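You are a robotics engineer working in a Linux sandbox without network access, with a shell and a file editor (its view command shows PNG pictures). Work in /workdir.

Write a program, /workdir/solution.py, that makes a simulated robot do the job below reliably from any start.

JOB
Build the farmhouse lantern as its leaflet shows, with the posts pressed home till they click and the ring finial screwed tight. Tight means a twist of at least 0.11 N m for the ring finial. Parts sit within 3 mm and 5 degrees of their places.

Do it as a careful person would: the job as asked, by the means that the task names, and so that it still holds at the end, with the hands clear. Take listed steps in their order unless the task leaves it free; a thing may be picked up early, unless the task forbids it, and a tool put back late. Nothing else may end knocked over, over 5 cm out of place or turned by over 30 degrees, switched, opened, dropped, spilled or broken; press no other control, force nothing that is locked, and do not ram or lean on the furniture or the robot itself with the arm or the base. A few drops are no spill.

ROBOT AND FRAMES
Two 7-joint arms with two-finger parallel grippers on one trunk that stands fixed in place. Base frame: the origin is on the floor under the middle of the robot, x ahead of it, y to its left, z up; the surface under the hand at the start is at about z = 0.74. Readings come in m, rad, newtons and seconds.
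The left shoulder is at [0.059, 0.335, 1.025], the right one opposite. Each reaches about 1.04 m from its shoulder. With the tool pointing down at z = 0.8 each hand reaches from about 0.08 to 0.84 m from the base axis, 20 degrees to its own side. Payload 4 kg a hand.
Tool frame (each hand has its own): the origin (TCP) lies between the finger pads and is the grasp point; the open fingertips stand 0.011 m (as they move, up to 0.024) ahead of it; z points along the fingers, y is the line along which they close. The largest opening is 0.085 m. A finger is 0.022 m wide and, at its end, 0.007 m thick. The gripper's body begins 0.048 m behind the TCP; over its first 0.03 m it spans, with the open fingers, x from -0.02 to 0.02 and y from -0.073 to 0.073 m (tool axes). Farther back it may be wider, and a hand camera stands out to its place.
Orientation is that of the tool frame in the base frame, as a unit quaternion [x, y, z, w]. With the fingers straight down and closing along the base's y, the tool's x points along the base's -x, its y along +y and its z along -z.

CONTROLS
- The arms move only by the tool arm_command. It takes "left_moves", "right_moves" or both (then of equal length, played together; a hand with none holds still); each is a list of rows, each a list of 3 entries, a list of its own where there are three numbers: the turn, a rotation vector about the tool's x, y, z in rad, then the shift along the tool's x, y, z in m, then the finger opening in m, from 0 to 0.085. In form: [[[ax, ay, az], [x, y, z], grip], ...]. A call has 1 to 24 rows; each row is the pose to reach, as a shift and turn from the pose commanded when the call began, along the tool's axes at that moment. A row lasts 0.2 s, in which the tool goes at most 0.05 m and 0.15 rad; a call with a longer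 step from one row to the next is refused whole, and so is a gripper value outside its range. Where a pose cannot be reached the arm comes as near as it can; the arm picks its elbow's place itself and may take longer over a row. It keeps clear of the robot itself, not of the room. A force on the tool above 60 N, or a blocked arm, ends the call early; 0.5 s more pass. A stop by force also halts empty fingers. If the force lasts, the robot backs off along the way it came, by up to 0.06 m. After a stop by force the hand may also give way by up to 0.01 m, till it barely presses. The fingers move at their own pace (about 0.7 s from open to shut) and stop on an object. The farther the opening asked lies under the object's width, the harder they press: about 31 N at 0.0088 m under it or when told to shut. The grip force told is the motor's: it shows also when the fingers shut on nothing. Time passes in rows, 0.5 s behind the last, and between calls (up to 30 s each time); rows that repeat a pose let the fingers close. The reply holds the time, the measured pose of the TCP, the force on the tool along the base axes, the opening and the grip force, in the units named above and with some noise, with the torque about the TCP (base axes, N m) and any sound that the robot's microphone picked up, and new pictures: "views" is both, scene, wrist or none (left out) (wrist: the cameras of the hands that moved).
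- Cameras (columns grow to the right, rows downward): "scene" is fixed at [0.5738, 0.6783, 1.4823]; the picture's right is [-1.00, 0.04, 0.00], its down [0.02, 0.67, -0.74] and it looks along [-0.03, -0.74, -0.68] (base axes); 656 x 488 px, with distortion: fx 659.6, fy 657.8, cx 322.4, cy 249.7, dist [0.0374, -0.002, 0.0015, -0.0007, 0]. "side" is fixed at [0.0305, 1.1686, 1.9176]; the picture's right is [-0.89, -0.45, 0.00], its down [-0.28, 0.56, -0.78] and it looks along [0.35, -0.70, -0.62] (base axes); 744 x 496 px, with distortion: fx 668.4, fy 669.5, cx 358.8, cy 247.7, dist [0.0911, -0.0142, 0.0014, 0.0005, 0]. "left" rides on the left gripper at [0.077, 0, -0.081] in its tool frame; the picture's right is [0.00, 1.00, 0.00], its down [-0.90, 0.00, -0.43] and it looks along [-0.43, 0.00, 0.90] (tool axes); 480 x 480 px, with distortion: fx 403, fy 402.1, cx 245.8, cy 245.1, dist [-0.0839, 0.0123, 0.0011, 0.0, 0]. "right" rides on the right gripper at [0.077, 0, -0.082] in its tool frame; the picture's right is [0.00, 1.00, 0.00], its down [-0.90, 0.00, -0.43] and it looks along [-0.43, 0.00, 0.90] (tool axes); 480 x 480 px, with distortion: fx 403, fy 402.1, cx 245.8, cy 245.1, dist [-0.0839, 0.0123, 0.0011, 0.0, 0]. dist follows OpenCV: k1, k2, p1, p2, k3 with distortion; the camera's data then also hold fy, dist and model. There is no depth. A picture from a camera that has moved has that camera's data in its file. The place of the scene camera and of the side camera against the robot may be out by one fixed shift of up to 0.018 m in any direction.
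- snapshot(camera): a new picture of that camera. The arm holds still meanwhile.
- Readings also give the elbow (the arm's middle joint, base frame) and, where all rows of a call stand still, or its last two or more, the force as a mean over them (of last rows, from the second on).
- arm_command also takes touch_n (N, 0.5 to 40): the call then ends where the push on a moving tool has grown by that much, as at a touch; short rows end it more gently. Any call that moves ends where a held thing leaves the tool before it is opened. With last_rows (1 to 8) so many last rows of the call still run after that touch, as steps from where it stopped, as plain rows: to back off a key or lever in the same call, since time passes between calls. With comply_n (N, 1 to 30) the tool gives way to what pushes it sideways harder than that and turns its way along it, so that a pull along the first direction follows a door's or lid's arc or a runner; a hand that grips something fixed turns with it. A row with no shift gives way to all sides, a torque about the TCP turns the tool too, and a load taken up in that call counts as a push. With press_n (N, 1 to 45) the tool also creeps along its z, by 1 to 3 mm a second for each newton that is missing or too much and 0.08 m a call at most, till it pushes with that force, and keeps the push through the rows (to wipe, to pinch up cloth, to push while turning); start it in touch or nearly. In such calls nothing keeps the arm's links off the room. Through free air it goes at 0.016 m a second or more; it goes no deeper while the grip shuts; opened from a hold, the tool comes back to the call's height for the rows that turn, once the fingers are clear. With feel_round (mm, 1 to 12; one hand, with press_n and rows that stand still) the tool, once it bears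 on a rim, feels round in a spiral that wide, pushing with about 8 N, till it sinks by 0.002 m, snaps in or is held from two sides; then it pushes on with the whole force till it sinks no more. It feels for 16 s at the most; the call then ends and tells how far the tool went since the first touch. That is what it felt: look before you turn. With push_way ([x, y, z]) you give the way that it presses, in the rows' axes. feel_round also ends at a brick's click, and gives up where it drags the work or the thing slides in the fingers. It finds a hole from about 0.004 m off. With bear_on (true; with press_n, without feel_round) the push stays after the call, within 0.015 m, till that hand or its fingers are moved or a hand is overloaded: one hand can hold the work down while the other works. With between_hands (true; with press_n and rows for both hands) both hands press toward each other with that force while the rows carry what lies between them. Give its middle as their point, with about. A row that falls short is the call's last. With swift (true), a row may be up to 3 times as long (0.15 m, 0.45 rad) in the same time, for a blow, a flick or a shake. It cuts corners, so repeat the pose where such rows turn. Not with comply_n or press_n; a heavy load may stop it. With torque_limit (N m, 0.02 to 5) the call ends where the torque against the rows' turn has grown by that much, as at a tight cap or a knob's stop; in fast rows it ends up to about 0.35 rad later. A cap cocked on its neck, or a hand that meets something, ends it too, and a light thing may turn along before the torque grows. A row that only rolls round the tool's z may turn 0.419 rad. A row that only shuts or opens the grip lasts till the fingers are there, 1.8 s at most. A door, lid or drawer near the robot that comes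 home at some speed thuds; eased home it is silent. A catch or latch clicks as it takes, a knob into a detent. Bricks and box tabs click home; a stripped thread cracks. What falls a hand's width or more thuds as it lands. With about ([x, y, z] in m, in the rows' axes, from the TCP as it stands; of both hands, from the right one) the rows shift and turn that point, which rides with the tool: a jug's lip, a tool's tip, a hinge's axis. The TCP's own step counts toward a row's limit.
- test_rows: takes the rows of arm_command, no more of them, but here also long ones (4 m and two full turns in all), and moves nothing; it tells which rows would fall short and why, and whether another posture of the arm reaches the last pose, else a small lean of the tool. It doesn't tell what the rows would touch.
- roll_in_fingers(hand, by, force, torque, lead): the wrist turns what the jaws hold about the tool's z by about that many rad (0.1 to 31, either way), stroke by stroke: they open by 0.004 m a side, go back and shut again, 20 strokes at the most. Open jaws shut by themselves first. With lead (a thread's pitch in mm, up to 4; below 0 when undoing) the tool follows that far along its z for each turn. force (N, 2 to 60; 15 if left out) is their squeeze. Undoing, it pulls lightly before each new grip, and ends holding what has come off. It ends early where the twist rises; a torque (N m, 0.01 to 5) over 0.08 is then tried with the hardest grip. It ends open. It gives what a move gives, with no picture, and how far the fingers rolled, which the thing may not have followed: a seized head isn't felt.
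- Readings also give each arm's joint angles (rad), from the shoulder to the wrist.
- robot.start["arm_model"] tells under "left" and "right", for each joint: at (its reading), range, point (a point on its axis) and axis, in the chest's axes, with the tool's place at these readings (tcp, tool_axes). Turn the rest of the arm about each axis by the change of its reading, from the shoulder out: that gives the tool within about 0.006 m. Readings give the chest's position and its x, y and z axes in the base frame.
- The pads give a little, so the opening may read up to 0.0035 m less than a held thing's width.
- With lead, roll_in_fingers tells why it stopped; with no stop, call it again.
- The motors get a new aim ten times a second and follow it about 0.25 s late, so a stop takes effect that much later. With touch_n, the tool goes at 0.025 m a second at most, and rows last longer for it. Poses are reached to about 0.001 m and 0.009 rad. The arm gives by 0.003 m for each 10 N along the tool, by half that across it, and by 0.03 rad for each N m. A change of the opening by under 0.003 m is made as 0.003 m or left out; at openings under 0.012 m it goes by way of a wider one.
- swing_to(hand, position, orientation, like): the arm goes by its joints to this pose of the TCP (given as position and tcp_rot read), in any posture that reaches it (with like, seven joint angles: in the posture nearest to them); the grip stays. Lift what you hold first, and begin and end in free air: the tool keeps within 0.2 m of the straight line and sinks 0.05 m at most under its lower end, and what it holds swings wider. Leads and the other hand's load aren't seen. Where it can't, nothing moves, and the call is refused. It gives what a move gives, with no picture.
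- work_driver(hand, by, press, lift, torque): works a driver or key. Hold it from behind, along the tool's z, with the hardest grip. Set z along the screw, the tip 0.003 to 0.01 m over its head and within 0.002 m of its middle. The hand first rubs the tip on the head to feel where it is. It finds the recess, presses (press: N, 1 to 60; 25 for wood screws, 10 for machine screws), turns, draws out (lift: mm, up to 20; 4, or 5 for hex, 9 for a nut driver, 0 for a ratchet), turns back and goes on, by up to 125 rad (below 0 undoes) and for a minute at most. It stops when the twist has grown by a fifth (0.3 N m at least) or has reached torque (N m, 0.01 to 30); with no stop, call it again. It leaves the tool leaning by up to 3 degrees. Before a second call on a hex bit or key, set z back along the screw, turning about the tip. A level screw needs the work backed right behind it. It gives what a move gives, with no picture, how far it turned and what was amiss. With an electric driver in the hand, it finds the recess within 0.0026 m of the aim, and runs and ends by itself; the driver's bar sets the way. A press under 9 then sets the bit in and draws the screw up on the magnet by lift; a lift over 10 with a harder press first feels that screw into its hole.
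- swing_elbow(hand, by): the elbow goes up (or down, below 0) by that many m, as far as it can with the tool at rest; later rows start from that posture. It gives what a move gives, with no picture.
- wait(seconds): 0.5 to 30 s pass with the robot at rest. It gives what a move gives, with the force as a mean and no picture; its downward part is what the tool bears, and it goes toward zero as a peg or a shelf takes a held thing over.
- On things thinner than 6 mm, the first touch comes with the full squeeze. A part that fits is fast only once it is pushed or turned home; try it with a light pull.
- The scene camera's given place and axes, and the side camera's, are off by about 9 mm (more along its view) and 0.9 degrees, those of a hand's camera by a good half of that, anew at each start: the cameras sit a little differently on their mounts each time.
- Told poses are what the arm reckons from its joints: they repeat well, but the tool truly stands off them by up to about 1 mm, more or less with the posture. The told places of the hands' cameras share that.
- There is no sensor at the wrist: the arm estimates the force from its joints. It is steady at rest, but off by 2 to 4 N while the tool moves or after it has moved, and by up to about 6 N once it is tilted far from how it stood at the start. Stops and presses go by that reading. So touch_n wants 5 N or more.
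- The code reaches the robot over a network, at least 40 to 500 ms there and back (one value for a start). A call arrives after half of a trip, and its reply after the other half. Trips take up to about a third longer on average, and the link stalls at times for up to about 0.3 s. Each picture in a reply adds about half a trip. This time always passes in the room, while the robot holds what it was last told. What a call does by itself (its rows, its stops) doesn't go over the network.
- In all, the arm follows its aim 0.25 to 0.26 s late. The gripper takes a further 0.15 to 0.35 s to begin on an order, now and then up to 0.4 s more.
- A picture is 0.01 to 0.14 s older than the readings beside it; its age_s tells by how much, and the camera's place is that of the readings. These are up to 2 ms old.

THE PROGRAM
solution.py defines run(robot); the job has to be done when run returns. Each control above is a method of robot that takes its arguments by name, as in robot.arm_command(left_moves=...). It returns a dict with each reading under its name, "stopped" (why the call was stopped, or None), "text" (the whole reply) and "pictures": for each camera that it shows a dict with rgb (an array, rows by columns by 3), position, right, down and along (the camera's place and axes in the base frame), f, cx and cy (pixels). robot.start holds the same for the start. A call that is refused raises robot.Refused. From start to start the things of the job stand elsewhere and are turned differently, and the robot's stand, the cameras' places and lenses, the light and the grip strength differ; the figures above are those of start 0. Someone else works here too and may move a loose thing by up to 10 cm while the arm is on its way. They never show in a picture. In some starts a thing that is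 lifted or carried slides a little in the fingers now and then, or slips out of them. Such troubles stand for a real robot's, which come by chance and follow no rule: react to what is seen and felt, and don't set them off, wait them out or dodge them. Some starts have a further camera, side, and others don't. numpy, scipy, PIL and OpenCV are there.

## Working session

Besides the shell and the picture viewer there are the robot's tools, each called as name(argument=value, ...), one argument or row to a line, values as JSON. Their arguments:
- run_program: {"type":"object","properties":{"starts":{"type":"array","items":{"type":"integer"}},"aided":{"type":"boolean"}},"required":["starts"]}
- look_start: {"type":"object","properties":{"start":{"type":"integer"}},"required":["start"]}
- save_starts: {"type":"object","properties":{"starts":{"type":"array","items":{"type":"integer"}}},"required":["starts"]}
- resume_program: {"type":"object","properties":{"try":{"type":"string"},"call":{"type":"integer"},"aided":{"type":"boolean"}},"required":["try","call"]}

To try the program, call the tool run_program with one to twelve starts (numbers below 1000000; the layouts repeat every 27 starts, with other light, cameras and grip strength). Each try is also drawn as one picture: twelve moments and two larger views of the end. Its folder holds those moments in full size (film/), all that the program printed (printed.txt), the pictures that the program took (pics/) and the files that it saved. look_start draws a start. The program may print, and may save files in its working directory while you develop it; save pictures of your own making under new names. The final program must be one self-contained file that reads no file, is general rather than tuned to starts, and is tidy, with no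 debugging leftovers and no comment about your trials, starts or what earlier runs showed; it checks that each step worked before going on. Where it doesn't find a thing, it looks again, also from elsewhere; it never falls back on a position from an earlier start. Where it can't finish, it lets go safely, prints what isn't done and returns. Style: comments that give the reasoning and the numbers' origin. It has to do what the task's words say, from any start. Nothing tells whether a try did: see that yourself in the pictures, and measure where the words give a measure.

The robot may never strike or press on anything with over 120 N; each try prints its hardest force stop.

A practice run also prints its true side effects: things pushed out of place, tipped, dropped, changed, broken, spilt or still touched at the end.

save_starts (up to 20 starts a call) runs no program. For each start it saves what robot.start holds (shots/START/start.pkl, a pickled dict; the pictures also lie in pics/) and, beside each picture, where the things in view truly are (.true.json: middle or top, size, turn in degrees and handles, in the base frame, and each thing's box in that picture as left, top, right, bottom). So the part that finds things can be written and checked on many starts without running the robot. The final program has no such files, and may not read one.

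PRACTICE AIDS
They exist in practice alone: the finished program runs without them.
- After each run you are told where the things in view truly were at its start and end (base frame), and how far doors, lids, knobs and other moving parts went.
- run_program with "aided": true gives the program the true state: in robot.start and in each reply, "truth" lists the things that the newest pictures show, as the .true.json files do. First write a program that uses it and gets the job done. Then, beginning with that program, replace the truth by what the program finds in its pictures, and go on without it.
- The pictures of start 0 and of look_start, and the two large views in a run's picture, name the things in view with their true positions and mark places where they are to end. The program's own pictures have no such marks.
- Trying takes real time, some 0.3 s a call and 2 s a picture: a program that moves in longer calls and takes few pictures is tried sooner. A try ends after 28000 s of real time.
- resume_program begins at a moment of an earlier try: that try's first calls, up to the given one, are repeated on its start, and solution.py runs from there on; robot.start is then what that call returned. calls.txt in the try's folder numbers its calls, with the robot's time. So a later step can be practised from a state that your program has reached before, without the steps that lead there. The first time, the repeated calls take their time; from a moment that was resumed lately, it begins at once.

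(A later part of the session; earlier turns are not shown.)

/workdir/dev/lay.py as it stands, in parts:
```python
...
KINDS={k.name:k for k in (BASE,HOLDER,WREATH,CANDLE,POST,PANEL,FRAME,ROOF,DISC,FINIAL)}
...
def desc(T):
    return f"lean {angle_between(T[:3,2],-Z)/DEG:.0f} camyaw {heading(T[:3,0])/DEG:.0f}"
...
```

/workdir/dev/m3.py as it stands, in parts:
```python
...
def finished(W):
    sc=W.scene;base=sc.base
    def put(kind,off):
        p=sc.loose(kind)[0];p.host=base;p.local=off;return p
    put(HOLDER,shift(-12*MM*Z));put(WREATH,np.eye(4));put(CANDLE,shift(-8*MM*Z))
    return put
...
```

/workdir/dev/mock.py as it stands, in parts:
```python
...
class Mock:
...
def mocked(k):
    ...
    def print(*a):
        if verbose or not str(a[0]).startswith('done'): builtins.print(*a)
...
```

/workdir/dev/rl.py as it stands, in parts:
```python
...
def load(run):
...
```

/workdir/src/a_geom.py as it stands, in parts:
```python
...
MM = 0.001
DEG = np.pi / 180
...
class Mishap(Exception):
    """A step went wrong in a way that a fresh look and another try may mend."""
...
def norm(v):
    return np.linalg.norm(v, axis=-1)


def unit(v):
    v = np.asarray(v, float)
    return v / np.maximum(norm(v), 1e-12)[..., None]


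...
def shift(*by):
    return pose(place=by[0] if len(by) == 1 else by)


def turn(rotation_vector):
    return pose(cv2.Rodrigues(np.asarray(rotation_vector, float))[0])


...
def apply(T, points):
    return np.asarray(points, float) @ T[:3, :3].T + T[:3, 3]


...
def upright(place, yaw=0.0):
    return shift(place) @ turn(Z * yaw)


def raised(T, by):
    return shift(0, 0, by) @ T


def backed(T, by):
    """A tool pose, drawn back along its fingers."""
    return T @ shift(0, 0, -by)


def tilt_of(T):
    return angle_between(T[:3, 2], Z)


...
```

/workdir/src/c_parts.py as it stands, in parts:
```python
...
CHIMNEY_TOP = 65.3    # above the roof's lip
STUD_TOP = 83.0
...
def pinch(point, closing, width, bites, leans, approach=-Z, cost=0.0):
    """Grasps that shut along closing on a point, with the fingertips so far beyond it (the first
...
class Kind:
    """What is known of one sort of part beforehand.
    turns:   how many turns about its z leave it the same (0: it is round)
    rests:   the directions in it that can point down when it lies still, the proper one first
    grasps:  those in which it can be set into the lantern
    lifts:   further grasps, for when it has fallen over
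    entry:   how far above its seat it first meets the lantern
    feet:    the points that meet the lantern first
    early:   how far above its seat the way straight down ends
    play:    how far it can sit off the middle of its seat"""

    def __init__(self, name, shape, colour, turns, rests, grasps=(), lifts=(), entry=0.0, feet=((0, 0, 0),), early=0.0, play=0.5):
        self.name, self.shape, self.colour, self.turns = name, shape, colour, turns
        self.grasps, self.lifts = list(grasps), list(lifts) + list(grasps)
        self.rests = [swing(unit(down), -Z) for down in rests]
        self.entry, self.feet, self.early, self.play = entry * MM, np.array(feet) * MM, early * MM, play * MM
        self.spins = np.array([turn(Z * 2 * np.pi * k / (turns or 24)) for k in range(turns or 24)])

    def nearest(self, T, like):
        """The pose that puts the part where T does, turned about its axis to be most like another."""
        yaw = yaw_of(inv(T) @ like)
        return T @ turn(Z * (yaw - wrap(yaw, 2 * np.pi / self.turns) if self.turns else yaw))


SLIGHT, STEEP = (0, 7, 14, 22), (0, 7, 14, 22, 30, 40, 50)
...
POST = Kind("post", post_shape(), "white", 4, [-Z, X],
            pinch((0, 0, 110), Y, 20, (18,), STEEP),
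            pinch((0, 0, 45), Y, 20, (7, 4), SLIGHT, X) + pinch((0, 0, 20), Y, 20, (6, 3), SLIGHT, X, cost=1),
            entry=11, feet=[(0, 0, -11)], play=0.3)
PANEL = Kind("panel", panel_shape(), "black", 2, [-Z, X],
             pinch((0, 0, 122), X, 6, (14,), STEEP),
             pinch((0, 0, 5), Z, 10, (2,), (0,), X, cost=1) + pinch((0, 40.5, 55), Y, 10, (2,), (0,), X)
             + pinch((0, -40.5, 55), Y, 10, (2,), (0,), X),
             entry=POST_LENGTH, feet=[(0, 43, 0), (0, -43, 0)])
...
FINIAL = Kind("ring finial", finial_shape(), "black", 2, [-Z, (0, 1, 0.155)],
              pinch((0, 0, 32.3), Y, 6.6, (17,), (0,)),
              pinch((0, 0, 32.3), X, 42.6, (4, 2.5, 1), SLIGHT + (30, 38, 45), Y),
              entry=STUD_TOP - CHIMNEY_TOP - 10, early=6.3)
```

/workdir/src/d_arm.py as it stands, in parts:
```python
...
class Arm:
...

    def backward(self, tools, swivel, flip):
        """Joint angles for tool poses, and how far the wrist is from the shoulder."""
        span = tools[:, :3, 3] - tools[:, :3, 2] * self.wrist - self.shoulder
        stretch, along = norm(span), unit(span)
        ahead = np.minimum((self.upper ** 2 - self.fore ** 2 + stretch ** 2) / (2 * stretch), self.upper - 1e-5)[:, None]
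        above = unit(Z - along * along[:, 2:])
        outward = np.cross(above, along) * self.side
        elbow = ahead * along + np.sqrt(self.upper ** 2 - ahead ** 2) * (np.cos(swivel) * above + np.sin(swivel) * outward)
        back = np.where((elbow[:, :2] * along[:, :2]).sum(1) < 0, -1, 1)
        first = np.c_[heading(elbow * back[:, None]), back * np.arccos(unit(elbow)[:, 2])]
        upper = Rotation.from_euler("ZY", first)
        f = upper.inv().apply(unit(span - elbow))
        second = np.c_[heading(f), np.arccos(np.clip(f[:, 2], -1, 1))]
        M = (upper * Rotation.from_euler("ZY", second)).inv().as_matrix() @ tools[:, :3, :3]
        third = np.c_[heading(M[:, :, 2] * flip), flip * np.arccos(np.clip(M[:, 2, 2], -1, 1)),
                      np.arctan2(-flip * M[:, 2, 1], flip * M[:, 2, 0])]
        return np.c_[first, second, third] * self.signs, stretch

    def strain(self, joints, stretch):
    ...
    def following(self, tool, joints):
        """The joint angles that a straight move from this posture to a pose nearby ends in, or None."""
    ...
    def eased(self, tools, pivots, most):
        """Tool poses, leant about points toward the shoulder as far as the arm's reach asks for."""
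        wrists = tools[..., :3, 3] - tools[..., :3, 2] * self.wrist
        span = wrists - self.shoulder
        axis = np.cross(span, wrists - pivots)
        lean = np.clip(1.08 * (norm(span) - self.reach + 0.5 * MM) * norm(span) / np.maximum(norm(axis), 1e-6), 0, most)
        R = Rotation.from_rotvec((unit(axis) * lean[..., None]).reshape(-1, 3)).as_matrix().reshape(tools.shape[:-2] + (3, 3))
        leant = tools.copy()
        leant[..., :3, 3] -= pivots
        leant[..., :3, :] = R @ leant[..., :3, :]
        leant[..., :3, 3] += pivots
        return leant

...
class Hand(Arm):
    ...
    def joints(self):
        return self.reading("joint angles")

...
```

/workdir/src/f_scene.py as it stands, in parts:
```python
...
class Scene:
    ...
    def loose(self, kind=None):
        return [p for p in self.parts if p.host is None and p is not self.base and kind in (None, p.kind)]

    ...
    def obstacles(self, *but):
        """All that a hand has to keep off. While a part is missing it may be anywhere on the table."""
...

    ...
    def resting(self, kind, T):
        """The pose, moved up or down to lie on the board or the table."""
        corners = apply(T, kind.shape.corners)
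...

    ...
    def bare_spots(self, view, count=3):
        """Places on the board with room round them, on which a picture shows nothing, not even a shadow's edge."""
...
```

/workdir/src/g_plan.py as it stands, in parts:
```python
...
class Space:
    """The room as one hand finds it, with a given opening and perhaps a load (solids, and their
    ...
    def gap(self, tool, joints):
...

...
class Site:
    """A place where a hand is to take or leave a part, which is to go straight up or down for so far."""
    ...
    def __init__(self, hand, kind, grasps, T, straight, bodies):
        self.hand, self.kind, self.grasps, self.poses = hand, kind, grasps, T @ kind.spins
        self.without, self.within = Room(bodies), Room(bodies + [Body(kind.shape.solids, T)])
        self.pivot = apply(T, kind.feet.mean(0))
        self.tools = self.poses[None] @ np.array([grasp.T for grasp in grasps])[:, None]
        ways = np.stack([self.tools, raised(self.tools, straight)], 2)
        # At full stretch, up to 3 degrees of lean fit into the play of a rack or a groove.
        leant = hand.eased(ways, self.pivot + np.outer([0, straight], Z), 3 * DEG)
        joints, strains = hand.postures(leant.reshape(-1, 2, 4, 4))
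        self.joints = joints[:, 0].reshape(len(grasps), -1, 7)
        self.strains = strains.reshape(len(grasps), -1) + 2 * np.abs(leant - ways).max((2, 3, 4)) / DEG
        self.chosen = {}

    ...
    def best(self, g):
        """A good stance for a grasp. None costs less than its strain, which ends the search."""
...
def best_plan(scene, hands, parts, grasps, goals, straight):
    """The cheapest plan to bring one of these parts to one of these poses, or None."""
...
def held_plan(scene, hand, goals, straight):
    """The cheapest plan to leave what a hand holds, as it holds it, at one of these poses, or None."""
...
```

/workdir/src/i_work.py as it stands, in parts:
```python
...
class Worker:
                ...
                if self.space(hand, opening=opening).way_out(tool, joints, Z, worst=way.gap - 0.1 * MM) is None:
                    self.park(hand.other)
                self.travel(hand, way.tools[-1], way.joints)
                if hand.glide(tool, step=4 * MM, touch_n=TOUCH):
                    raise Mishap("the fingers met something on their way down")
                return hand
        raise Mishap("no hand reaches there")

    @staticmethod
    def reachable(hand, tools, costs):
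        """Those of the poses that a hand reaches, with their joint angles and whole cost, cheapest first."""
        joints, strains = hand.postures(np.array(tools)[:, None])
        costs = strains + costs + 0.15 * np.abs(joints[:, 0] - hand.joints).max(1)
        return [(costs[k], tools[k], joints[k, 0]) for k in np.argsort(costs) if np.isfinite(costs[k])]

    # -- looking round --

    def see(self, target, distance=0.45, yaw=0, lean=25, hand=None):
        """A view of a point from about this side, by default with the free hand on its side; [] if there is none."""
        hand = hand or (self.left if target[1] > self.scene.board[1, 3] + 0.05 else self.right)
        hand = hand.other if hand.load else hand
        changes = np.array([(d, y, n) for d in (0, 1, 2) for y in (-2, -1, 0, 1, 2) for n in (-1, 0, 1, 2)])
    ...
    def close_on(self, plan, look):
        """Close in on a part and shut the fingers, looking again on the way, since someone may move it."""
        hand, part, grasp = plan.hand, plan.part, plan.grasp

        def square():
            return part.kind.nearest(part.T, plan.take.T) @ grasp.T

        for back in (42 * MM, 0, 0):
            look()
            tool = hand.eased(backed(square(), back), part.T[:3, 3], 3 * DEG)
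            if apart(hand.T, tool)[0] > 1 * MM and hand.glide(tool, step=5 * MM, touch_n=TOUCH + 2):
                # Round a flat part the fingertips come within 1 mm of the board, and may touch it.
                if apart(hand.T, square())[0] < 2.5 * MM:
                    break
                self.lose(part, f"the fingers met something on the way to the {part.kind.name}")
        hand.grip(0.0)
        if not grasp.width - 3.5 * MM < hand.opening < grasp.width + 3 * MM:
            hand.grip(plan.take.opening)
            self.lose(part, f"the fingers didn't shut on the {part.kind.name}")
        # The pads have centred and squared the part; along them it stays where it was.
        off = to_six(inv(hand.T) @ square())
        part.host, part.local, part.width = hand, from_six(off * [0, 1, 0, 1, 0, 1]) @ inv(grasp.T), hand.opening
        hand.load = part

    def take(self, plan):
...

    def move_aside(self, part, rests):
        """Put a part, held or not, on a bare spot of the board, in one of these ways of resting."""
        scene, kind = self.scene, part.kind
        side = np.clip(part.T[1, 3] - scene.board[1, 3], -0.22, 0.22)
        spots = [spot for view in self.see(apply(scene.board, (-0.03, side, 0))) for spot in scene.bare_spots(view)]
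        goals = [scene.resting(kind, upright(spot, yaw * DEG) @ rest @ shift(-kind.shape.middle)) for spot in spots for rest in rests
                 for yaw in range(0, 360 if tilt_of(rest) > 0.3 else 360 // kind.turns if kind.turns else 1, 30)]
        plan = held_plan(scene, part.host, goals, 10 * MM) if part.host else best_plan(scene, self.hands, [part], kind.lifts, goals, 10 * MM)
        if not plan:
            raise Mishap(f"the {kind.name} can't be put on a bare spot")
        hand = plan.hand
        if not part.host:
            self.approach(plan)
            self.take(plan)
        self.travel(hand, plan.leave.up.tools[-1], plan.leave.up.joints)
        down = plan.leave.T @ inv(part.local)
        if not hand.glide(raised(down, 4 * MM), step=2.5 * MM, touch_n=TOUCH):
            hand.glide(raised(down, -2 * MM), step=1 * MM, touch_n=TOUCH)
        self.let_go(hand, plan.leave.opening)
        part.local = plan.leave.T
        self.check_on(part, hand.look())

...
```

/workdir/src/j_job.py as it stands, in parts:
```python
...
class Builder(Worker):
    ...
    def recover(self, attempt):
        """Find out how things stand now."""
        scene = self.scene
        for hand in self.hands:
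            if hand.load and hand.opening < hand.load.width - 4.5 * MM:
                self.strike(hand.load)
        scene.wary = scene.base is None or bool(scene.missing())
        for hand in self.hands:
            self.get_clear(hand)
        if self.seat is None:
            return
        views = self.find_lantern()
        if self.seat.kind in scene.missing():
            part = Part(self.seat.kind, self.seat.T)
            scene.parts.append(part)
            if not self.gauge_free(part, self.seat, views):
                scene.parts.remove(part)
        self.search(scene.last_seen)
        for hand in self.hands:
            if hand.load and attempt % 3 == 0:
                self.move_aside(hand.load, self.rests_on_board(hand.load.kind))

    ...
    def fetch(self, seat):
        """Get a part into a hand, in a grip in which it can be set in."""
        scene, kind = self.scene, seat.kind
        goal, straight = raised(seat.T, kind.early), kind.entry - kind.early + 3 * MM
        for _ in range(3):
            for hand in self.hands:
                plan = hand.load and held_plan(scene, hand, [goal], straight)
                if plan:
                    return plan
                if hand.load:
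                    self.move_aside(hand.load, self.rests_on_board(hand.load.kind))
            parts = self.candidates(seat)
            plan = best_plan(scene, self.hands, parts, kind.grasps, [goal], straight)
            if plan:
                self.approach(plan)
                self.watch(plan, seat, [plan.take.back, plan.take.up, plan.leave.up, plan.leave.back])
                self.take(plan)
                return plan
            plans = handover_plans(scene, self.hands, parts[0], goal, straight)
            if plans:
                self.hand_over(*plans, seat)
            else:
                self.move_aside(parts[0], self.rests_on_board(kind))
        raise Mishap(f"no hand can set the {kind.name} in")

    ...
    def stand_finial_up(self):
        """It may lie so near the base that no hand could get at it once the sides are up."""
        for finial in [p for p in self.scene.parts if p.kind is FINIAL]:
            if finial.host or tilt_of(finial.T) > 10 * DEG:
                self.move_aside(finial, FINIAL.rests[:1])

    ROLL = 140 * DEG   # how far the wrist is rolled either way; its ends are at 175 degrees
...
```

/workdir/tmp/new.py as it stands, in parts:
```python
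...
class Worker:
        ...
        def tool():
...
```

```bash
cd /workdir; cat >> dev/m3.py <<'E'
    if len(sys.argv)>2:
        h=W.right;g=0;s=1;tool=b.tools[g,s];q=b.joints[g,s];print(q)
        print(Space(h,b.without,0.0066).gap(tool,q),[Space(h,b.within,o).gap(tool,q) for o in (0.0266,0.0186)])
        for k in range(0,15):
            T=h.eased(raised(tool,k*.008),tool[:3,3]+k*.008*Z,25*DEG);q2=h.following(T,q);print(k,desc(T),q2,Space(h,b.within,0.0266).gap(T,q));q=q if q2 is None else q2
E
OMP_NUM_THREADS=1 python3 dev/m3.py "[20]" v; cat runs/017_start21/printed.txt | cut -c1-220 | head -70
```

```text
20 [ 0.61  -0.065] finial [ 0.06  -0.26  -0.024] 0 -120
   left [[inf, inf], [inf, inf]] [False, False] [[inf, inf], [inf, inf]] [False, False]
   right [[0.1, 1.0], [1.0, 0.1]] [True, True] [[3.0, 0.3], [0.3, 3.0]] [False, False]
[ 0.449  0.781  0.     0.746 -0.     1.615 -0.449]
0.014890867673394481 [np.float64(0.0055), np.float64(0.0018440167205257922)]
0 lean 0 camyaw -0 [ 0.449  0.781  0.     0.746 -0.     1.615 -0.449] 0.0055
1 lean 0 camyaw -0 [ 0.449  0.783 -0.     0.717  0.     1.642 -0.449] 0.009520419846203752
2 lean 0 camyaw -0 [ 0.449  0.785 -0.     0.687  0.     1.67  -0.449] 0.00950184104620375
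3 lean 0 camyaw -0 [ 0.449  0.789 -0.     0.654  0.     1.698 -0.449] 0.009386119953796249
4 lean 0 camyaw -0 [ 0.449  0.793 -0.     0.62   0.     1.729 -0.449] 0.009380065725845101
5 lean 0 camyaw -0 [ 0.449  0.799 -0.     0.582  0.     1.76  -0.449] 0.009810541057506866
6 lean 0 camyaw -0 [ 0.449  0.806 -0.     0.542  0.     1.793 -0.449] 0.011166547622084392
7 lean 0 camyaw -0 [ 0.449  0.816 -0.     0.498  0.     1.828 -0.449] 0.015270201057506875
8 lean 0 camyaw -0 [ 0.449  0.827 -0.     0.448  0.     1.867 -0.449] 0.020422517206094344
9 lean 0 camyaw -0 [ 0.449  0.841 -0.     0.392  0.     1.908 -0.449] 0.02471171587276102
10 lean 0 camyaw -0 None 0.025
11 lean 1 camyaw -0 None 0.025
12 lean 2 camyaw -0 None 0.025
13 lean 3 camyaw -0 None 0.025
14 lean 4 camyaw -0 None 0.025
[6 18s]      seek base 1 5.5s vs truth [ 4.8  4.4 -2.4] tilt 0.4/0
[15 62s]      calibrate 1.00 vs truth [ 0.3  0.2 -1. ] tilt 0.0/0 yaw -0.00
[15 62s]      seek top frame 1 1.4s vs truth [-0.4 -0.1 -1.8] tilt 4.3/5
[15 62s]      seek roof 1 1.0s vs truth [-0.  -0.1 -2.4] tilt 0.1/0
[15 62s]      seek wreath 1 0.3s vs truth [-0.5  0.2  1.3] tilt 3.7/0
[15 62s]      seek candle 1 0.4s vs truth [ 0.7  0.3 -2.5] tilt 0.2/0
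[15 62s]      seek panel 3 1.9s vs truth [ 1.2  1.5 -1.4] tilt 1.5/0; vs truth [-0.5  1.1 -1.5] tilt 0.6/0; vs truth [ 1.5  0.8 -3.3] tilt 0.2/0
[15 62s]      seek post 4 0.9s vs truth [ 0.3  0.1 -2.4] tilt 0.1/0; vs truth [ 0.1  0.  -2.6] tilt 0.1/0; vs truth [ 0.8  0.2 -2.3] tilt 0.1/0; vs truth [ 3.1 -3.1 -0.3] tilt 0.3/0
[15 62s]      seek candle holder 1 0.3s vs truth [-0.4  0.3 -2.4] tilt 1.4/0
[15 62s]      seek disc 1 0.2s vs truth [ 0.3  0.2 -1.4] tilt 1.6/0
[15 62s]      seek ring finial 1 1.1s vs truth [ 0.3  1.  -1.3] tilt 1.5/0
[22 80s]      seek panel 1 0.9s vs truth [-0.3  1.5 -1. ] tilt 0.5/0
[22 80s] done: finding the parts
[24 86s]      approach right take lean 1 cam -2 at [ 0.52 -0.2   0.78] | leave lean 0 cam 30 at [ 0.61 -0.01  0.8 ]
[24 86s]      viewpoint left lean 25 cam 0 at [0.6  0.23 1.1 ] 0.0s
[25 86s]      refine candle holder edges 0.85 moved [-0.59  0.19 -0.86  0.6   0.4   0.45] vs truth [-1.  -0.2 -1.9] tilt 1.2/0
[27 88s]      refine candle holder edges 0.84 moved [ 0.06  0.22 -1.44  0.05  0.04  0.32] vs truth [-1.1 -0.2 -1.6] tilt 0.9/0
[29 91s]      refine candle holder edges 0.73 moved [-0.02  0.59 -1.12 -0.65  0.07  0.49] vs truth [-0.6 -0.3 -1.1] tilt 0.4/0
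[31 95s]      take width 54.0 in hand [ 0.    0.35  0.   -0.16  0.   -0.35]
[34 98s]      measure candle holder agree 0.69 lantern 0.98 own [-0.05  0.22  0.06 -0.02  0.44 -0.28] base [ 0.02  0.01 -0.04 -0.51 -0.35  0.05] 0.1s
[34 98s]      align feet [ 0.41  0.66 41.25] turn [-0.14  0.62  0.  ] vs truth [ 0.1 -0.6 -0.7] tilt 0.7/1
[37 100s]      measure candle holder agree 0.66 lantern 0.98 own [-0.06  0.87 -0.01  0.51  0.05 -0.9 ] base [-0.    0.   -0.01  0.06 -0.38  0.05] 0.1s
[37 100s]      align feet [ 1.26  0.08 15.41] turn [0.29 1.15 0.  ] vs truth [ 0.8 -0.5  0.5] tilt 1.2/0
[40 103s]      steady feet [ 0.08  0.   13.8 ] turn [-0.05  0.3  -0.  ]
[43 108s]      arm_command right stopped in row 7 (right hand): the force on the to  F [-0.4, -0.9, 1.3]
[43 108s]      sink True feet [ 0.05 -0.09  0.89] turn [ 0.16 -0.23  0.  ]
[47 111s]      measure candle holder agree 0.91 lantern 0.98 own [-0.09 -0.27 -0.44  1.24 -0.03 -0.22] base [ 0.02  0.    0.02 -0.15  0.2  -0.25] 0.1s
[47 111s] done: candle holder
[49 117s]      approach right take lean 4 cam -0 at [ 0.65 -0.24  0.78] | leave lean 0 cam 15 at [ 0.62 -0.05  0.81]
[49 117s]      viewpoint left lean 55 cam -40 at [0.52 0.05 0.92] 0.1s
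[52 124s]      refine wreath edges 0.59 moved [ 0.18 -1.19 -0.05 -0.78  0.4   2.01] vs truth [ 0.3 -0.2  3.4] tilt 2.5/0
[54 126s]      refine wreath edges 0.51 moved [ 0.47 -1.05 -0.36 -0.08  0.11 -0.13] vs truth [ 0.6 -0.3  3.2] tilt 1.5/0
[56 129s]      refine wreath edges 0.37 moved [-0.49  1.81  0.44  1.19 -0.45 -0.87] vs truth [-0.8  0.1  2.3] tilt 3.3/0
[59 133s]      take width 18.5 in hand [0.   0.07 0.   0.01 0.   0.18]
[63 136s]      measure wreath agree 0.44 lantern 0.96 own [-0.99 -2.35 -0.08 -1.19  0.44  1.91] base [-0.05 -0.02  0.03  0.09 -0.38 -0.11] 0.1s
[63 136s]      align feet [-2.59 -0.91 41.61] turn [ 0.66 -2.13  0.  ] vs truth [-1.4 -0.9 -0.6] tilt 2.2/3
[66 138s]      measure wreath agree 0.44 lantern 0.96 own [ 0.06 -0.34 -0.01 -0.18  0.07  0.39] base [ 0.01  0.02 -0.    0.01  0.53  0.65] 0.1s
[66 138s]      align feet [ 0.59 -1.03 18.83] turn [ 0.17 -0.55  0.  ] vs truth [-1.4 -0.7  0.3] tilt 0.6/1
[70 141s]      steady feet [ 0.69 -0.23 18.13] turn [ 0.17 -0.55  0.  ]
[71 143s]      sink True feet [-0.44  0.49 12.38] turn [-0.1   0.06  0.  ]
[75 146s]      measure wreath agree 0.42 lantern 0.83 own [-0.3  -0.76  0.    1.08  0.02  0.55] base [ 0.   -0.   -0.02 -0.04  0.08 -0.73] 0.1s
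[75 146s] done: wreath
[77 150s]      approach right take lean 7 cam 16 at [ 0.76 -0.21  0.82] | leave lean 7 cam 30 at [ 0.61 -0.02  0.83]
[77 150s]      viewpoint left None 0.0s
[80 157s]      refine candle edges 0.85 moved [ 0.26  0.89 -4.63  0.05  0.42  0.25] vs truth [ 0.1 -0.1 -2.3] tilt 0.8/0
[82 159s]      refine candle edges 0.87 moved [-0.07  0.04 -0.09 -0.02 -0.19  0.45] vs truth [ 0.1  0.1 -1.8] tilt 0.9/0
[84 162s]      refine candle edges 0.82 moved [-0.09 -0.34  0.98  0.1   0.29  0.12] vs truth [ 0.3 -0.2 -1.7] tilt 0.5/0
[87 167s]      take width 46.8 in hand [ 0.   -0.02  0.   -0.37  0.    0.82]
[88 169s]      viewpoint left lean 15 cam -0 at [0.4  0.33 1.13] 0.0s
[90 169s]      measure candle agree 0.73 lantern 0.89 own [ 0.14  0.02  0.03  0.44  0.51 -0.6 ] base [-0.    0.01 -0.01 -0.28 -0.46  0.11] 0.1s
[90 169s]      align feet [-0.52  0.32 47.54] turn [-0.13  0.12 -0.  ] vs truth [-0.9 -0.9 -2.2] tilt 0.2/0
[93 171s]      measure candle agree 0.88 lantern 0.89 own [ 0.04  0.45  0.06  0.08  0.06 -0.03] base [0.01 0.01 0.02 0.48 0.37 0.03] 0.1s
[93 171s]      align feet [ 1.14  0.56 25.35] turn [-0.16  0.57 -0.  ] vs truth [ 1.  -0.4 -1.3] tilt 0.6/0
[97 174s]      steady feet [-0.69  0.07 23.93] turn [-0.11 -0.15 -0.  ]
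[100 180s]      arm_command right stopped in row 7 (right hand): the force on the to  F [-1.0, 0.7, 3.6]
[100 180s]      sink True feet [0.34 0.21 0.94] turn [-0.09 -0.04 -0.  ]
[104 183s]      measure candle agree 0.71 lantern 0.90 own [-0.02  1.2   0.14 -0.76  0.02  0.9 ] base [ 0.   -0.01  0.   -0.12  0.14  0.45] 0.1s
[104 183s] done: candle
[106 188s]      approach left take lean 7 cam -0 at [0.59 0.18 0.89] | leave lean 7 cam -0 at [0.66 0.04 0.9 ]
[106 188s]      viewpoint right lean 75 cam 80 at [ 0.63 -0.1   0.86] 0.1s
[110 198s]      refine post edges 0.92 moved [-0.01 -0.01  0.42 -0.6   0.46  0.27] vs truth [-0.3  0.5 -2.2] tilt 0.1/0
[112 200s]      refine post edges 0.93 moved [-0.41  0.21 -0.33 -0.61 -0.91  0.22] vs truth [-0.6  0.1 -2. ] tilt 0.4/0
[114 202s]      refine post edges 0.89 moved [ 0.35 -0.14  0.26  0.18  0.87  0.53] vs truth [-0.6  0.6 -1.4] tilt 0.0/0
[116 206s]      take width 19.9 in hand [ 0.    0.05  0.   -0.58  0.    0.08]
[120 209s]      measure post agree 0.76 lantern 0.96 own [0.14 0.09 1.17 0.14 0.05 0.59] base [-0.   -0.02  0.05  0.23  0.65 -0.56] 0.1s
[120 209s]      align feet [ 0.3  -0.41 39.66] turn [ 0.17 -0.48 -1.42] vs truth [-0.3  0.  19.4] tilt 0.5/0
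[121 212s]      arm_command left stopped in row 6 (left hand): the force on the too  F [0.0, 0.9, 1.5]
[121 212s] post 1: the post met something over its seat
[125 214s]      measure post agree 0.74 lantern 0.96 own [ 0.04  0.12  0.49  0.22 -0.11  0.55] base [-0.   -0.    0.01 -0.04 -0.05  0.02] 0.1s
[125 214s]      align feet [ 0.26  0.24 38.71] turn [ 0.38 -0.03 -1.79] vs truth [ 0.2  0.4 19.5] tilt 0.4/0
```

```bash
cd /workdir; python3 - <<'E'
import re
def sub(f,a,b,n=1):
    s=open(f).read();assert s.count(a)>=1,(f,a);open(f,'w').write(s.replace(a,b) if n==0 else s.replace(a,b,n))
f='src/d_arm.py'
sub(f,'''    def backward(self, tools, swivel, flip):
        """Joint angles for tool poses, and how far the wrist is from the shoulder."""
        span = tools[:, :3, 3] - tools[:, :3, 2] * self.wrist - self.shoulder
        stretch, along = norm(span), unit(span)
        ahead = np.minimum((self.upper ** 2 - self.fore ** 2 + stretch ** 2) / (2 * stretch), self.upper - 1e-5)[:, None]
        above = unit(Z - along * along[:, 2:])
        outward = np.cross(above, along) * self.side
        elbow = ahead * along + np.sqrt(self.upper ** 2 - ahead ** 2) * (np.cos(swivel) * above + np.sin(swivel) * outward)
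        back = np.where((elbow[:, :2] * along[:, :2]).sum(1) < 0, -1, 1)
''','''    def elbow(self, span, swivel):
        """The elbow's place for a place of the wrist, both counted from the shoulder."""
        stretch, along = np.minimum(norm(span), self.reach)[..., None], unit(span)
        ahead = np.minimum((self.upper ** 2 - self.fore ** 2 + stretch ** 2) / (2 * stretch), self.upper)
        above = unit(Z - along * along[..., 2:])
        outward = np.cross(above, along) * self.side
        return ahead * along + np.sqrt(self.upper ** 2 - ahead ** 2) * (np.cos(swivel) * above + np.sin(swivel) * outward)

    def backward(self, tools, swivel, flip):
        """Joint angles for tool poses, and how far the wrist is from the shoulder."""
        span = tools[:, :3, 3] - tools[:, :3, 2] * self.wrist - self.shoulder
        elbow = self.elbow(span, swivel)
        back = np.where((elbow[:, :2] * span[:, :2]).sum(1) < 0, -1, 1)
''')
sub(f,"        return np.c_[first, second, third] * self.signs, stretch\n","        return np.c_[first, second, third] * self.signs, norm(span)\n")
sub(f,'''        """Tool poses, leant about points toward the shoulder as far as the arm's reach asks for."""''','''        """Tool poses, leant about points toward the shoulder as far as the arm's reach and the
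        wrist's bend ask for."""''')
sub(f,'''        lean = np.clip(1.08 * (norm(span) - self.reach + 0.5 * MM) * norm(span) / np.maximum(norm(axis), 1e-6), 0, most)
''','''        too_far = 1.08 * (norm(span) - self.reach + 0.5 * MM) * norm(span) / np.maximum(norm(axis), 1e-6)
        too_bent = np.arccos((unit(span - self.elbow(span, 0.0)) * tools[..., :3, 2]).sum(-1).clip(-1, 1)) - self.limits[5] + 0.14
        lean = np.clip(np.maximum(too_far, too_bent), 0, most)
''')
f='src/c_parts.py'
sub(f,'''    play:    how far it can sit off the middle of its seat"""

    def __init__(self, name, shape, colour, turns, rests, grasps=(), lifts=(), entry=0.0, feet=((0, 0, 0),), early=0.0, play=0.5):
''','''    play:    how far it can sit off the middle of its seat
    cant:    by how many degrees it can lean there, which helps an arm at full stretch"""

    def __init__(self, name, shape, colour, turns, rests, grasps=(), lifts=(), entry=0.0, feet=((0, 0, 0),), early=0.0,
                 play=0.5, cant=3.0):
''')
sub(f,"        self.spins = np.array(","        self.cant = cant * DEG\n        self.spins = np.array(")
sub(f,'''              pinch((0, 0, 32.3), X, 42.6, (4, 2.5, 1), SLIGHT + (30, 38, 45), Y),
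              entry=STUD_TOP - CHIMNEY_TOP - 10, early=6.3)''','''              [grasp for skew in (0, 35, -35) for grasp in pinch((0, 0, 32.3), apply(turn(Y * skew * DEG), X), 42.6, (4, 2.5, 1),
                                                                 (0, 15, 30, 38, 45), Y, cost=abs(skew) / 70)]
              + pinch((0, 0, 26.8), Z, 53.6, (3, 1), (0, 15), Y, cost=1),
              entry=STUD_TOP - CHIMNEY_TOP - 10, early=6.3, cant=4.5)''')
f='src/g_plan.py'
sub(f,'''        # At full stretch, up to 3 degrees of lean fit into the play of a rack or a groove.
        leant = hand.eased(ways, self.pivot + np.outer([0, straight], Z), 3 * DEG)
''','''        leant = hand.eased(ways, self.pivot + np.outer([0, straight], Z), kind.cant)
''')
f='src/i_work.py'
sub(f,"tool = hand.eased(backed(square(), back), part.T[:3, 3], 3 * DEG)","tool = hand.eased(backed(square(), back), part.T[:3, 3], part.kind.cant)")
sub(f,'''    def move_aside(self, part, rests):
        """Put a part, held or not, on a bare spot of the board, in one of these ways of resting."""
''','''    def move_aside(self, part, *choices):
        """Put a part, held or not, on a bare spot of the board, turned like one of some poses.
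        The first choice of poses that a hand can manage is taken."""
''')
sub(f,'''        goals = [scene.resting(kind, upright(spot, yaw * DEG) @ rest @ shift(-kind.shape.middle)) for spot in spots for rest in rests
                 for yaw in range(0, 360 if tilt_of(rest) > 0.3 else 360 // kind.turns if kind.turns else 1, 30)]
        plan = held_plan(scene, part.host, goals, 10 * MM) if part.host else best_plan(scene, self.hands, [part], kind.lifts, goals, 10 * MM)
        if not plan:
            raise Mishap(f"the {kind.name} can't be put on a bare spot")
''','''        for poses in choices + (kind.on_board,):
            goals = [scene.resting(kind, shift(spot) @ T @ shift(-kind.shape.middle)) for spot in spots for T in poses]
            plan = held_plan(scene, part.host, goals, 10 * MM) if part.host else best_plan(scene, self.hands, [part], kind.lifts, goals, 10 * MM)
            if plan:
                break
        else:
            raise Mishap(f"the {kind.name} can't be put on a bare spot")
''')
sub(f,"        The first choice of poses that a hand can manage is taken.\"\"\"","        The first choice of poses that a hand can manage is taken, else any way of resting.\"\"\"")
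f='src/c_parts.py'
sub(f,'''    def nearest(self, T, like):''','''    def all_round(self, rest):
        """A way of resting, turned to all sides in steps of 30 degrees."""
        return [turn(Z * yaw * DEG) @ rest for yaw in range(0, 360 if tilt_of(rest) > 0.3 else 360 // (self.turns or 360), 30)]

    @property
    def on_board(self):
        """The ways to leave it on the bare board. What is tall and thin stands only in a rack."""
        size = np.ptp(self.shape.corners, axis=0)
        return [T for rest in self.rests[int(size[2] > 4 * size.min()):] for T in self.all_round(rest)]

    def nearest(self, T, like):''')
f='src/j_job.py'
sub(f,'''    @staticmethod
    def rests_on_board(kind):
        """Posts and panels stand only in their racks."""
        return kind.rests[1:] if kind in (POST, PANEL) else kind.rests

''','')
sub(f,", self.rests_on_board(hand.load.kind))",")",0)
sub(f,"                self.move_aside(parts[0], self.rests_on_board(kind))","                self.move_aside(parts[0])")
sub(f,'''        for finial in [p for p in self.scene.parts if p.kind is FINIAL]:
            if finial.host or tilt_of(finial.T) > 10 * DEG:
                self.move_aside(finial, FINIAL.rests[:1])
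''','''        standing, lying = (FINIAL.all_round(rest) for rest in FINIAL.rests)
        # To stand it up, a hand has to lean over the ring's top, which is easy if that points at the robot.
        handy = [T for T in lying if T[0, 2] < -0.8]
        for finial in 2 * [p for p in self.scene.parts if p.kind is FINIAL]:
            if finial.host or tilt_of(finial.T) > 10 * DEG:
                self.move_aside(finial, standing, handy)
''')
E
grep -n "rests_on_board" src/*.py; python3 - <<'E'
exec(open('/workdir/dev/lay.py').read())
for k in KINDS.values(): print(k.name,np.ptp(k.shape.corners,axis=0).round(3),len(k.on_board),len(k.lifts))
E
```

```text
base [0.136 0.136 0.024] 3 0
candle holder [0.054 0.054 0.026] 13 80
wreath [0.09  0.09  0.016] 1 28
candle [0.047 0.047 0.078] 13 92
post [0.02  0.02  0.152] 12 82
panel [0.006 0.091 0.129] 12 32
top frame [0.136 0.136 0.012] 3 54
roof [0.112 0.112 0.082] 15 76
disc [0.05  0.05  0.009] 1 42
ring finial [0.043 0.022 0.054] 18 176
```

```bash
cd /workdir; python3 - <<'E'
def sub(f,a,b,n=1):
    s=open(f).read();assert s.count(a)>=1,(f,a);open(f,'w').write(s.replace(a,b) if n==0 else s.replace(a,b,n))
f='src/c_parts.py'
s=open(f).read();i=s.index("    def all_round(");j=s.index("    def nearest(self")
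s=s[:i]+'''    @property
    def on_board(self):
        """Lots of ways to leave it on the bare board, the best lot first. What is tall and thin
        stands only in a rack. What lies is easiest to stand up later if its top points at the robot."""
        size = np.ptp(self.shape.corners, axis=0)
        standing = [turn(Z * yaw * DEG) for yaw in range(0, 360 // (self.turns or 360), 30)] * int(size[2] < 4 * size.min())
        lying = [turn(Z * yaw * DEG) @ rest for yaw in range(0, 360, 30) for rest in self.rests[1:]]
        return [lot for lot in (standing, [T for T in lying if unit(T[:2, 2])[0] < -0.8], lying) if lot]

'''+s[j:]
open(f,'w').write(s)
f='src/i_work.py'
sub(f,'''    def move_aside(self, part, *choices):
        """Put a part, held or not, on a bare spot of the board, turned like one of some poses.
        The first choice of poses that a hand can manage is taken, else any way of resting."""
''','''    def move_aside(self, part):
        """Put a part, held or not, on a bare spot of the board, upright if a hand can manage that."""
''')
sub(f,"for poses in choices + (kind.on_board,):","for poses in kind.on_board:")
f='src/j_job.py'
sub(f,'''        standing, lying = (FINIAL.all_round(rest) for rest in FINIAL.rests)
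        # To stand it up, a hand has to lean over the ring's top, which is easy if that points at the robot.
        handy = [T for T in lying if T[0, 2] < -0.8]
''','')
sub(f,"self.move_aside(finial, standing, handy)","self.move_aside(finial)")
sub(f,'''get at it once the sides are up."""''','''get at it once the sides are up. Standing
        it up may take two moves."""''')
E
export OMP_NUM_THREADS=1; (python3 dev/mock.py "[1,3,5,8,12,16,21]" > tmp/m0.txt 2>&1 &) ; python3 dev/mock.py "[4,18,19,20,23,24,0]" > tmp/m1.txt 2>&1; sleep 20; cat tmp/m0.txt tmp/m1.txt
```

```text
ring finial: no hand can set the ring finial in
UNFINISHED ring finial
layout 1 t 700 swings 78 short rows 3 ['approach', 'grip', 'play', 'call'] cpu 34
layout 3 t 886 swings 85 short rows 0  cpu 27
ring finial: no hand can set the ring finial in
UNFINISHED ring finial
layout 5 t 704 swings 79 short rows 3 ['approach', 'grip', 'play', 'call'] cpu 34
ring finial: no hand can set the ring finial in
UNFINISHED ring finial
layout 8 t 744 swings 87 short rows 5 ['approach', 'grip', 'play', 'call'] cpu 32
ring finial: no hand can set the ring finial in
UNFINISHED ring finial
layout 12 t 713 swings 82 short rows 3 ['approach', 'grip', 'play', 'call'] cpu 32
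layout 16 t 777 swings 69 short rows 5 ['approach', 'grip', 'play', 'call'] cpu 23
layout 21 t 831 swings 78 short rows 0  cpu 23
ring finial: no hand can set the ring finial in
UNFINISHED ring finial
layout 4 t 728 swings 84 short rows 5 ['approach', 'grip', 'play', 'call'] cpu 33
standing the finial up: the ring finial can't be put on a bare spot
The finial stays where it is for now.
layout 18 t 825 swings 75 short rows 0  cpu 28
layout 19 t 869 swings 81 short rows 0  cpu 29
layout 20 t 874 swings 78 short rows 0  cpu 28
ring finial: no hand can set the ring finial in
UNFINISHED ring finial
layout 23 t 731 swings 85 short rows 5 ['approach', 'grip', 'play', 'call'] cpu 33
layout 24 t 859 swings 78 short rows 0  cpu 29
ring finial: no hand can set the ring finial in
UNFINISHED ring finial
layout 0 t 739 swings 86 short rows 5 ['approach', 'grip', 'play', 'call'] cpu 32
```

```bash
cd /workdir; sed -i 's/h=W.right;g=0;s=1;/h=W.right;g=0;s=1;print(b.joints[0],b.strains);/' dev/m3.py; OMP_NUM_THREADS=1 python3 dev/m3.py "[0,1]" v
```

```text
0 [ 0.66  -0.065] finial [ 0.126 -0.2   -0.013] 99 90
   left [[inf, inf], [inf, inf]] [False, False] [[inf, inf], [inf, inf]] [False, False]
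   right [[1.1, 1.0], [1.0, 1.1]] [False, False] [[5.9, 3.1], [3.1, 5.9]] [True, True]
[[ 0.416  0.993  0.     0.312 -0.     1.837  2.726]
 [ 0.416  0.993  0.     0.312 -0.     1.837 -0.416]] [[5.889 3.053]
 [3.053 5.889]]
[ 0.416  0.993  0.     0.312 -0.     1.837 -0.416]
0.014890867673394481 [np.float64(0.0055), np.float64(0.0018440167205257922)]
0 lean 0 camyaw -0 [ 0.416  0.993  0.     0.312 -0.     1.837 -0.416] 0.0055
1 lean 1 camyaw -0 [ 0.416  0.99  -0.     0.293  0.     1.851 -0.416] 0.009491457420673264
2 lean 1 camyaw -0 [ 0.416  0.975 -0.     0.298  0.     1.846 -0.416] 0.00938830038123701
3 lean 2 camyaw -0 [ 0.416  0.96  -0.     0.305  0.     1.84  -0.416] 0.009219385549644058
4 lean 3 camyaw -0 [ 0.416  0.944 -0.     0.311  0.     1.834 -0.416] 0.008931730479769348
5 lean 4 camyaw -0 [ 0.416  0.929 -0.     0.318  0.     1.827 -0.416] 0.009347822574702055
6 lean 5 camyaw -0 [ 0.416  0.913 -0.     0.326  0.     1.82  -0.416] 0.0109035771796825
7 lean 6 camyaw -0 [ 0.416  0.897 -0.     0.334  0.     1.812 -0.416] 0.015191128546698122
8 lean 7 camyaw -0 [ 0.416  0.881 -0.     0.343  0.     1.803 -0.416] 0.01958242180892963
9 lean 8 camyaw -0 [ 0.416  0.865 -0.     0.352  0.     1.793 -0.416] 0.023857712272685384
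10 lean 9 camyaw -0 [ 0.416  0.848 -0.     0.362  0.     1.782 -0.416] 0.025
11 lean 10 camyaw -0 [ 0.416  0.832 -0.     0.372  0.     1.771 -0.416] 0.025
12 lean 11 camyaw -0 [ 0.416  0.815 -0.     0.383  0.     1.759 -0.416] 0.025
13 lean 12 camyaw -0 [ 0.416  0.798 -0.     0.394  0.     1.746 -0.416] 0.025
14 lean 13 camyaw -1 [ 0.416  0.78  -0.     0.406  0.     1.732 -0.416] 0.025
1 [ 0.66  -0.015] finial [ 0.106 -0.18  -0.013] 99 90
   left [[2.2, 1.2], [1.2, 2.2]] [False, False] [[inf, inf], [inf, inf]] [False, False]
   right [[1.1, 1.0], [1.0, 1.1]] [False, False] [[12.0, 9.4], [9.4, 12.0]] [True, True]
[[ 0.484  0.99  -0.     0.32   0.     1.768  2.658]
 [ 0.484  0.99  -0.     0.32   0.     1.768 -0.484]] [[11.999  9.435]
 [ 9.435 11.999]]
[ 0.484  0.99  -0.     0.32   0.     1.768 -0.484]
0.014890867673394481 [np.float64(0.0055), np.float64(0.0018440167205257922)]
0 lean 4 camyaw -0 [ 0.484  0.99  -0.     0.321  0.     1.76  -0.484] 0.004655479744940764
1 lean 5 camyaw -0 [ 0.484  0.975 -0.     0.327  0.     1.755 -0.484] 0.008927990723025156
2 lean 6 camyaw -0 [ 0.484  0.96  -0.     0.334  0.     1.749 -0.484] 0.008778825924280958
3 lean 6 camyaw -0 [ 0.484  0.945 -0.     0.342  0.     1.742 -0.484] 0.008675501267612563
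4 lean 7 camyaw -0 [ 0.484  0.93  -0.     0.35   0.     1.735 -0.484] 0.008117363349258708
5 lean 8 camyaw -0 [ 0.484  0.914 -0.     0.358  0.     1.728 -0.484] 0.008146803421759562
6 lean 9 camyaw -0 [ 0.484  0.899 -0.     0.366  0.     1.719 -0.484] 0.010500736610681374
7 lean 10 camyaw -0 [ 0.484  0.883 -0.     0.376  0.     1.71  -0.484] 0.01362642776243141
8 lean 11 camyaw -0 [ 0.484  0.867 -0.     0.385  0.     1.7   -0.484] 0.018231008523545963
9 lean 12 camyaw -1 [ 0.484  0.851 -0.     0.395  0.     1.69  -0.484] 0.023049597029961462
10 lean 13 camyaw -1 [ 0.484  0.834 -0.     0.406  0.     1.679 -0.484] 0.025
11 lean 14 camyaw -1 [ 0.484  0.818 -0.     0.417  0.     1.667 -0.484] 0.025
12 lean 15 camyaw -1 [ 0.484  0.801 -0.     0.428  0.     1.654 -0.484] 0.025
13 lean 16 camyaw -1 [ 0.484  0.784 -0.     0.44   0.     1.64  -0.484] 0.025
14 lean 17 camyaw -1 [ 0.484  0.767 -0.     0.452  0.     1.626 -0.484] 0.025
```

```bash
cd /workdir; cat > tmp/r.py <<'E'
exec(open('/workdir/dev/m3.py').read().split("for k in eval")[0])
W=mocked(0);sc=W.scene;finished(W);f=sc.loose(FINIAL)[0]
spots=sc.bare_spots(None);print(np.array(spots))
for poses in FINIAL.on_board:
    goals=[sc.resting(FINIAL,shift(s)@T@shift(-FINIAL.shape.middle)) for s in spots for T in poses]
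    p=best_plan(sc,W.hands,[f],FINIAL.lifts,goals,10*MM);print(len(goals),p and (desc(p.take.back.tools[0]),desc(p.leave.back.tools[0])))
h=W.right
a=Site(h,FINIAL,FINIAL.lifts,f.T,20*MM,sc.obstacles(f))
b=Site(h,FINIAL,FINIAL.lifts,shift(spots[0]),10*MM,sc.obstacles(f))
for g,G in enumerate(FINIAL.lifts[:56]):
    print(g,desc(a.tools[g,0]),desc(a.tools[g,1]),np.round(a.strains[g],1),bool(a.best(g)),'|',desc(b.tools[g,0]),np.round(b.strains[g],1),bool(b.best(g)))
E
OMP_NUM_THREADS=1 python3 tmp/r.py
```

```text
[[ 0.56  -0.225  0.749]
 [ 0.76  -0.265  0.749]
 [ 0.7   -0.305  0.749]]
18 None
9 ('lean 9 camyaw 67', 'lean 9 camyaw 150')
36 ('lean 9 camyaw 67', 'lean 9 camyaw -0')
0 lean 54 camyaw 67 lean 144 camyaw 67 [inf inf] False | lean 45 camyaw 90 [1.6 1.9] True
1 lean 54 camyaw 67 lean 144 camyaw 67 [inf inf] False | lean 45 camyaw 90 [1.6 1.9] True
2 lean 54 camyaw 67 lean 144 camyaw 67 [inf inf] False | lean 45 camyaw 90 [1.6 1.9] True
3 lean 47 camyaw 67 lean 151 camyaw 67 [inf inf] False | lean 52 camyaw 90 [1.5 2. ] True
4 lean 47 camyaw 67 lean 151 camyaw 67 [inf inf] False | lean 52 camyaw 90 [1.5 2. ] True
5 lean 47 camyaw 67 lean 151 camyaw 67 [inf inf] False | lean 52 camyaw 90 [1.5 2. ] True
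6 lean 39 camyaw 67 lean 159 camyaw 67 [inf inf] False | lean 60 camyaw 90 [1.4 2.1] False
7 lean 39 camyaw 67 lean 159 camyaw 67 [inf inf] False | lean 60 camyaw 90 [1.4 2.1] False
8 lean 39 camyaw 67 lean 159 camyaw 67 [inf inf] False | lean 60 camyaw 90 [1.5 2.1] False
9 lean 24 camyaw 67 lean 174 camyaw 67 [1.1 inf] False | lean 75 camyaw 90 [1.4 2.5] False
10 lean 24 camyaw 67 lean 174 camyaw 67 [1.1 inf] False | lean 75 camyaw 90 [1.5 2.5] False
11 lean 24 camyaw 67 lean 174 camyaw 67 [1.2 inf] False | lean 75 camyaw 90 [1.5 2.5] False
12 lean 9 camyaw 67 lean 171 camyaw 67 [0.1 inf] False | lean 90 camyaw 0 [ 1.7 10.9] False
13 lean 9 camyaw 67 lean 171 camyaw 67 [0.1 inf] True | lean 90 camyaw 0 [ 1.7 11. ] False
14 lean 9 camyaw 67 lean 171 camyaw 67 [0.1 inf] True | lean 90 camyaw 0 [ 1.7 11. ] False
15 lean 6 camyaw 67 lean 156 camyaw 67 [0.1 inf] True | lean 105 camyaw -90 [8.5 inf] False
16 lean 6 camyaw 67 lean 156 camyaw 67 [0.1 inf] True | lean 105 camyaw -90 [8.6 inf] False
17 lean 6 camyaw 67 lean 156 camyaw 67 [0.1 inf] True | lean 105 camyaw -90 [8.8 inf] False
18 lean 21 camyaw 67 lean 141 camyaw 67 [0.3 inf] False | lean 120 camyaw -90 [10.5  inf] False
19 lean 21 camyaw 67 lean 141 camyaw 67 [0.3 inf] False | lean 120 camyaw -90 [10.5  inf] False
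20 lean 21 camyaw 67 lean 141 camyaw 67 [0.3 inf] True | lean 120 camyaw -90 [10.5  inf] False
21 lean 29 camyaw 67 lean 133 camyaw 67 [0.8 inf] False | lean 128 camyaw -90 [inf inf] False
22 lean 29 camyaw 67 lean 133 camyaw 67 [0.8 inf] False | lean 128 camyaw -90 [inf inf] False
23 lean 29 camyaw 67 lean 133 camyaw 67 [0.8 inf] False | lean 128 camyaw -90 [inf inf] False
24 lean 36 camyaw 67 lean 126 camyaw 67 [1.3 9.6] False | lean 135 camyaw -90 [inf inf] False
25 lean 36 camyaw 67 lean 126 camyaw 67 [1.3 9.6] False | lean 135 camyaw -90 [inf inf] False
26 lean 36 camyaw 67 lean 126 camyaw 67 [1.3 9.6] False | lean 135 camyaw -90 [inf inf] False
27 lean 36 camyaw -113 lean 126 camyaw -113 [0.4 9.5] False | lean 135 camyaw 90 [inf inf] False
28 lean 36 camyaw -113 lean 126 camyaw -113 [0.4 9.5] False | lean 135 camyaw 90 [inf inf] False
29 lean 36 camyaw -113 lean 126 camyaw -113 [0.4 9.5] False | lean 135 camyaw 90 [inf inf] False
30 lean 29 camyaw -113 lean 133 camyaw -113 [0.4 inf] False | lean 128 camyaw 90 [inf inf] False
31 lean 29 camyaw -113 lean 133 camyaw -113 [0.4 inf] False | lean 128 camyaw 90 [inf inf] False
32 lean 29 camyaw -113 lean 133 camyaw -113 [0.4 inf] False | lean 128 camyaw 90 [inf inf] False
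33 lean 21 camyaw -113 lean 141 camyaw -113 [0.5 inf] False | lean 120 camyaw 90 [9.7 inf] False
34 lean 21 camyaw -113 lean 141 camyaw -113 [0.5 inf] False | lean 120 camyaw 90 [9.7 inf] False
35 lean 21 camyaw -113 lean 141 camyaw -113 [0.5 inf] True | lean 120 camyaw 90 [9.7 inf] False
36 lean 6 camyaw -113 lean 156 camyaw -113 [ 1. inf] True | lean 105 camyaw 90 [7.6 inf] False
37 lean 6 camyaw -113 lean 156 camyaw -113 [ 1. inf] True | lean 105 camyaw 90 [7.7 inf] False
38 lean 6 camyaw -113 lean 156 camyaw -113 [ 1. inf] True | lean 105 camyaw 90 [7.9 inf] False
39 lean 9 camyaw -113 lean 171 camyaw -113 [1.6 inf] False | lean 90 camyaw 0 [0.9 9.4] False
40 lean 9 camyaw -113 lean 171 camyaw -113 [1.6 inf] True | lean 90 camyaw 0 [0.9 9.4] False
41 lean 9 camyaw -113 lean 171 camyaw -113 [1.6 inf] True | lean 90 camyaw 0 [0.9 9.4] False
42 lean 24 camyaw -113 lean 174 camyaw -113 [2.8 inf] False | lean 75 camyaw -90 [0.5 1.1] False
43 lean 24 camyaw -113 lean 174 camyaw -113 [2.8 inf] False | lean 75 camyaw -90 [0.5 1.1] False
44 lean 24 camyaw -113 lean 174 camyaw -113 [2.9 inf] False | lean 75 camyaw -90 [0.5 1.1] False
45 lean 39 camyaw -113 lean 159 camyaw -113 [inf inf] False | lean 60 camyaw -90 [0.4 0.5] False
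46 lean 39 camyaw -113 lean 159 camyaw -113 [inf inf] False | lean 60 camyaw -90 [0.4 0.5] False
47 lean 39 camyaw -113 lean 159 camyaw -113 [inf inf] False | lean 60 camyaw -90 [0.4 0.5] False
48 lean 47 camyaw -113 lean 151 camyaw -113 [inf inf] False | lean 52 camyaw -90 [0.3 0.3] True
49 lean 47 camyaw -113 lean 151 camyaw -113 [inf inf] False | lean 52 camyaw -90 [0.3 0.3] True
50 lean 47 camyaw -113 lean 151 camyaw -113 [inf inf] False | lean 52 camyaw -90 [0.3 0.3] True
51 lean 54 camyaw -113 lean 144 camyaw -113 [inf inf] False | lean 45 camyaw -90 [0.3 0.2] True
52 lean 54 camyaw -113 lean 144 camyaw -113 [inf inf] False | lean 45 camyaw -90 [0.3 0.2] True
53 lean 54 camyaw -113 lean 144 camyaw -113 [inf inf] False | lean 45 camyaw -90 [0.3 0.2] True
54 lean 52 camyaw 26 lean 142 camyaw 98 [inf inf] False | lean 55 camyaw 60 [0.9 1.3] True
55 lean 52 camyaw 26 lean 142 camyaw 98 [inf inf] False | lean 55 camyaw 60 [0.9 1.3] True
```

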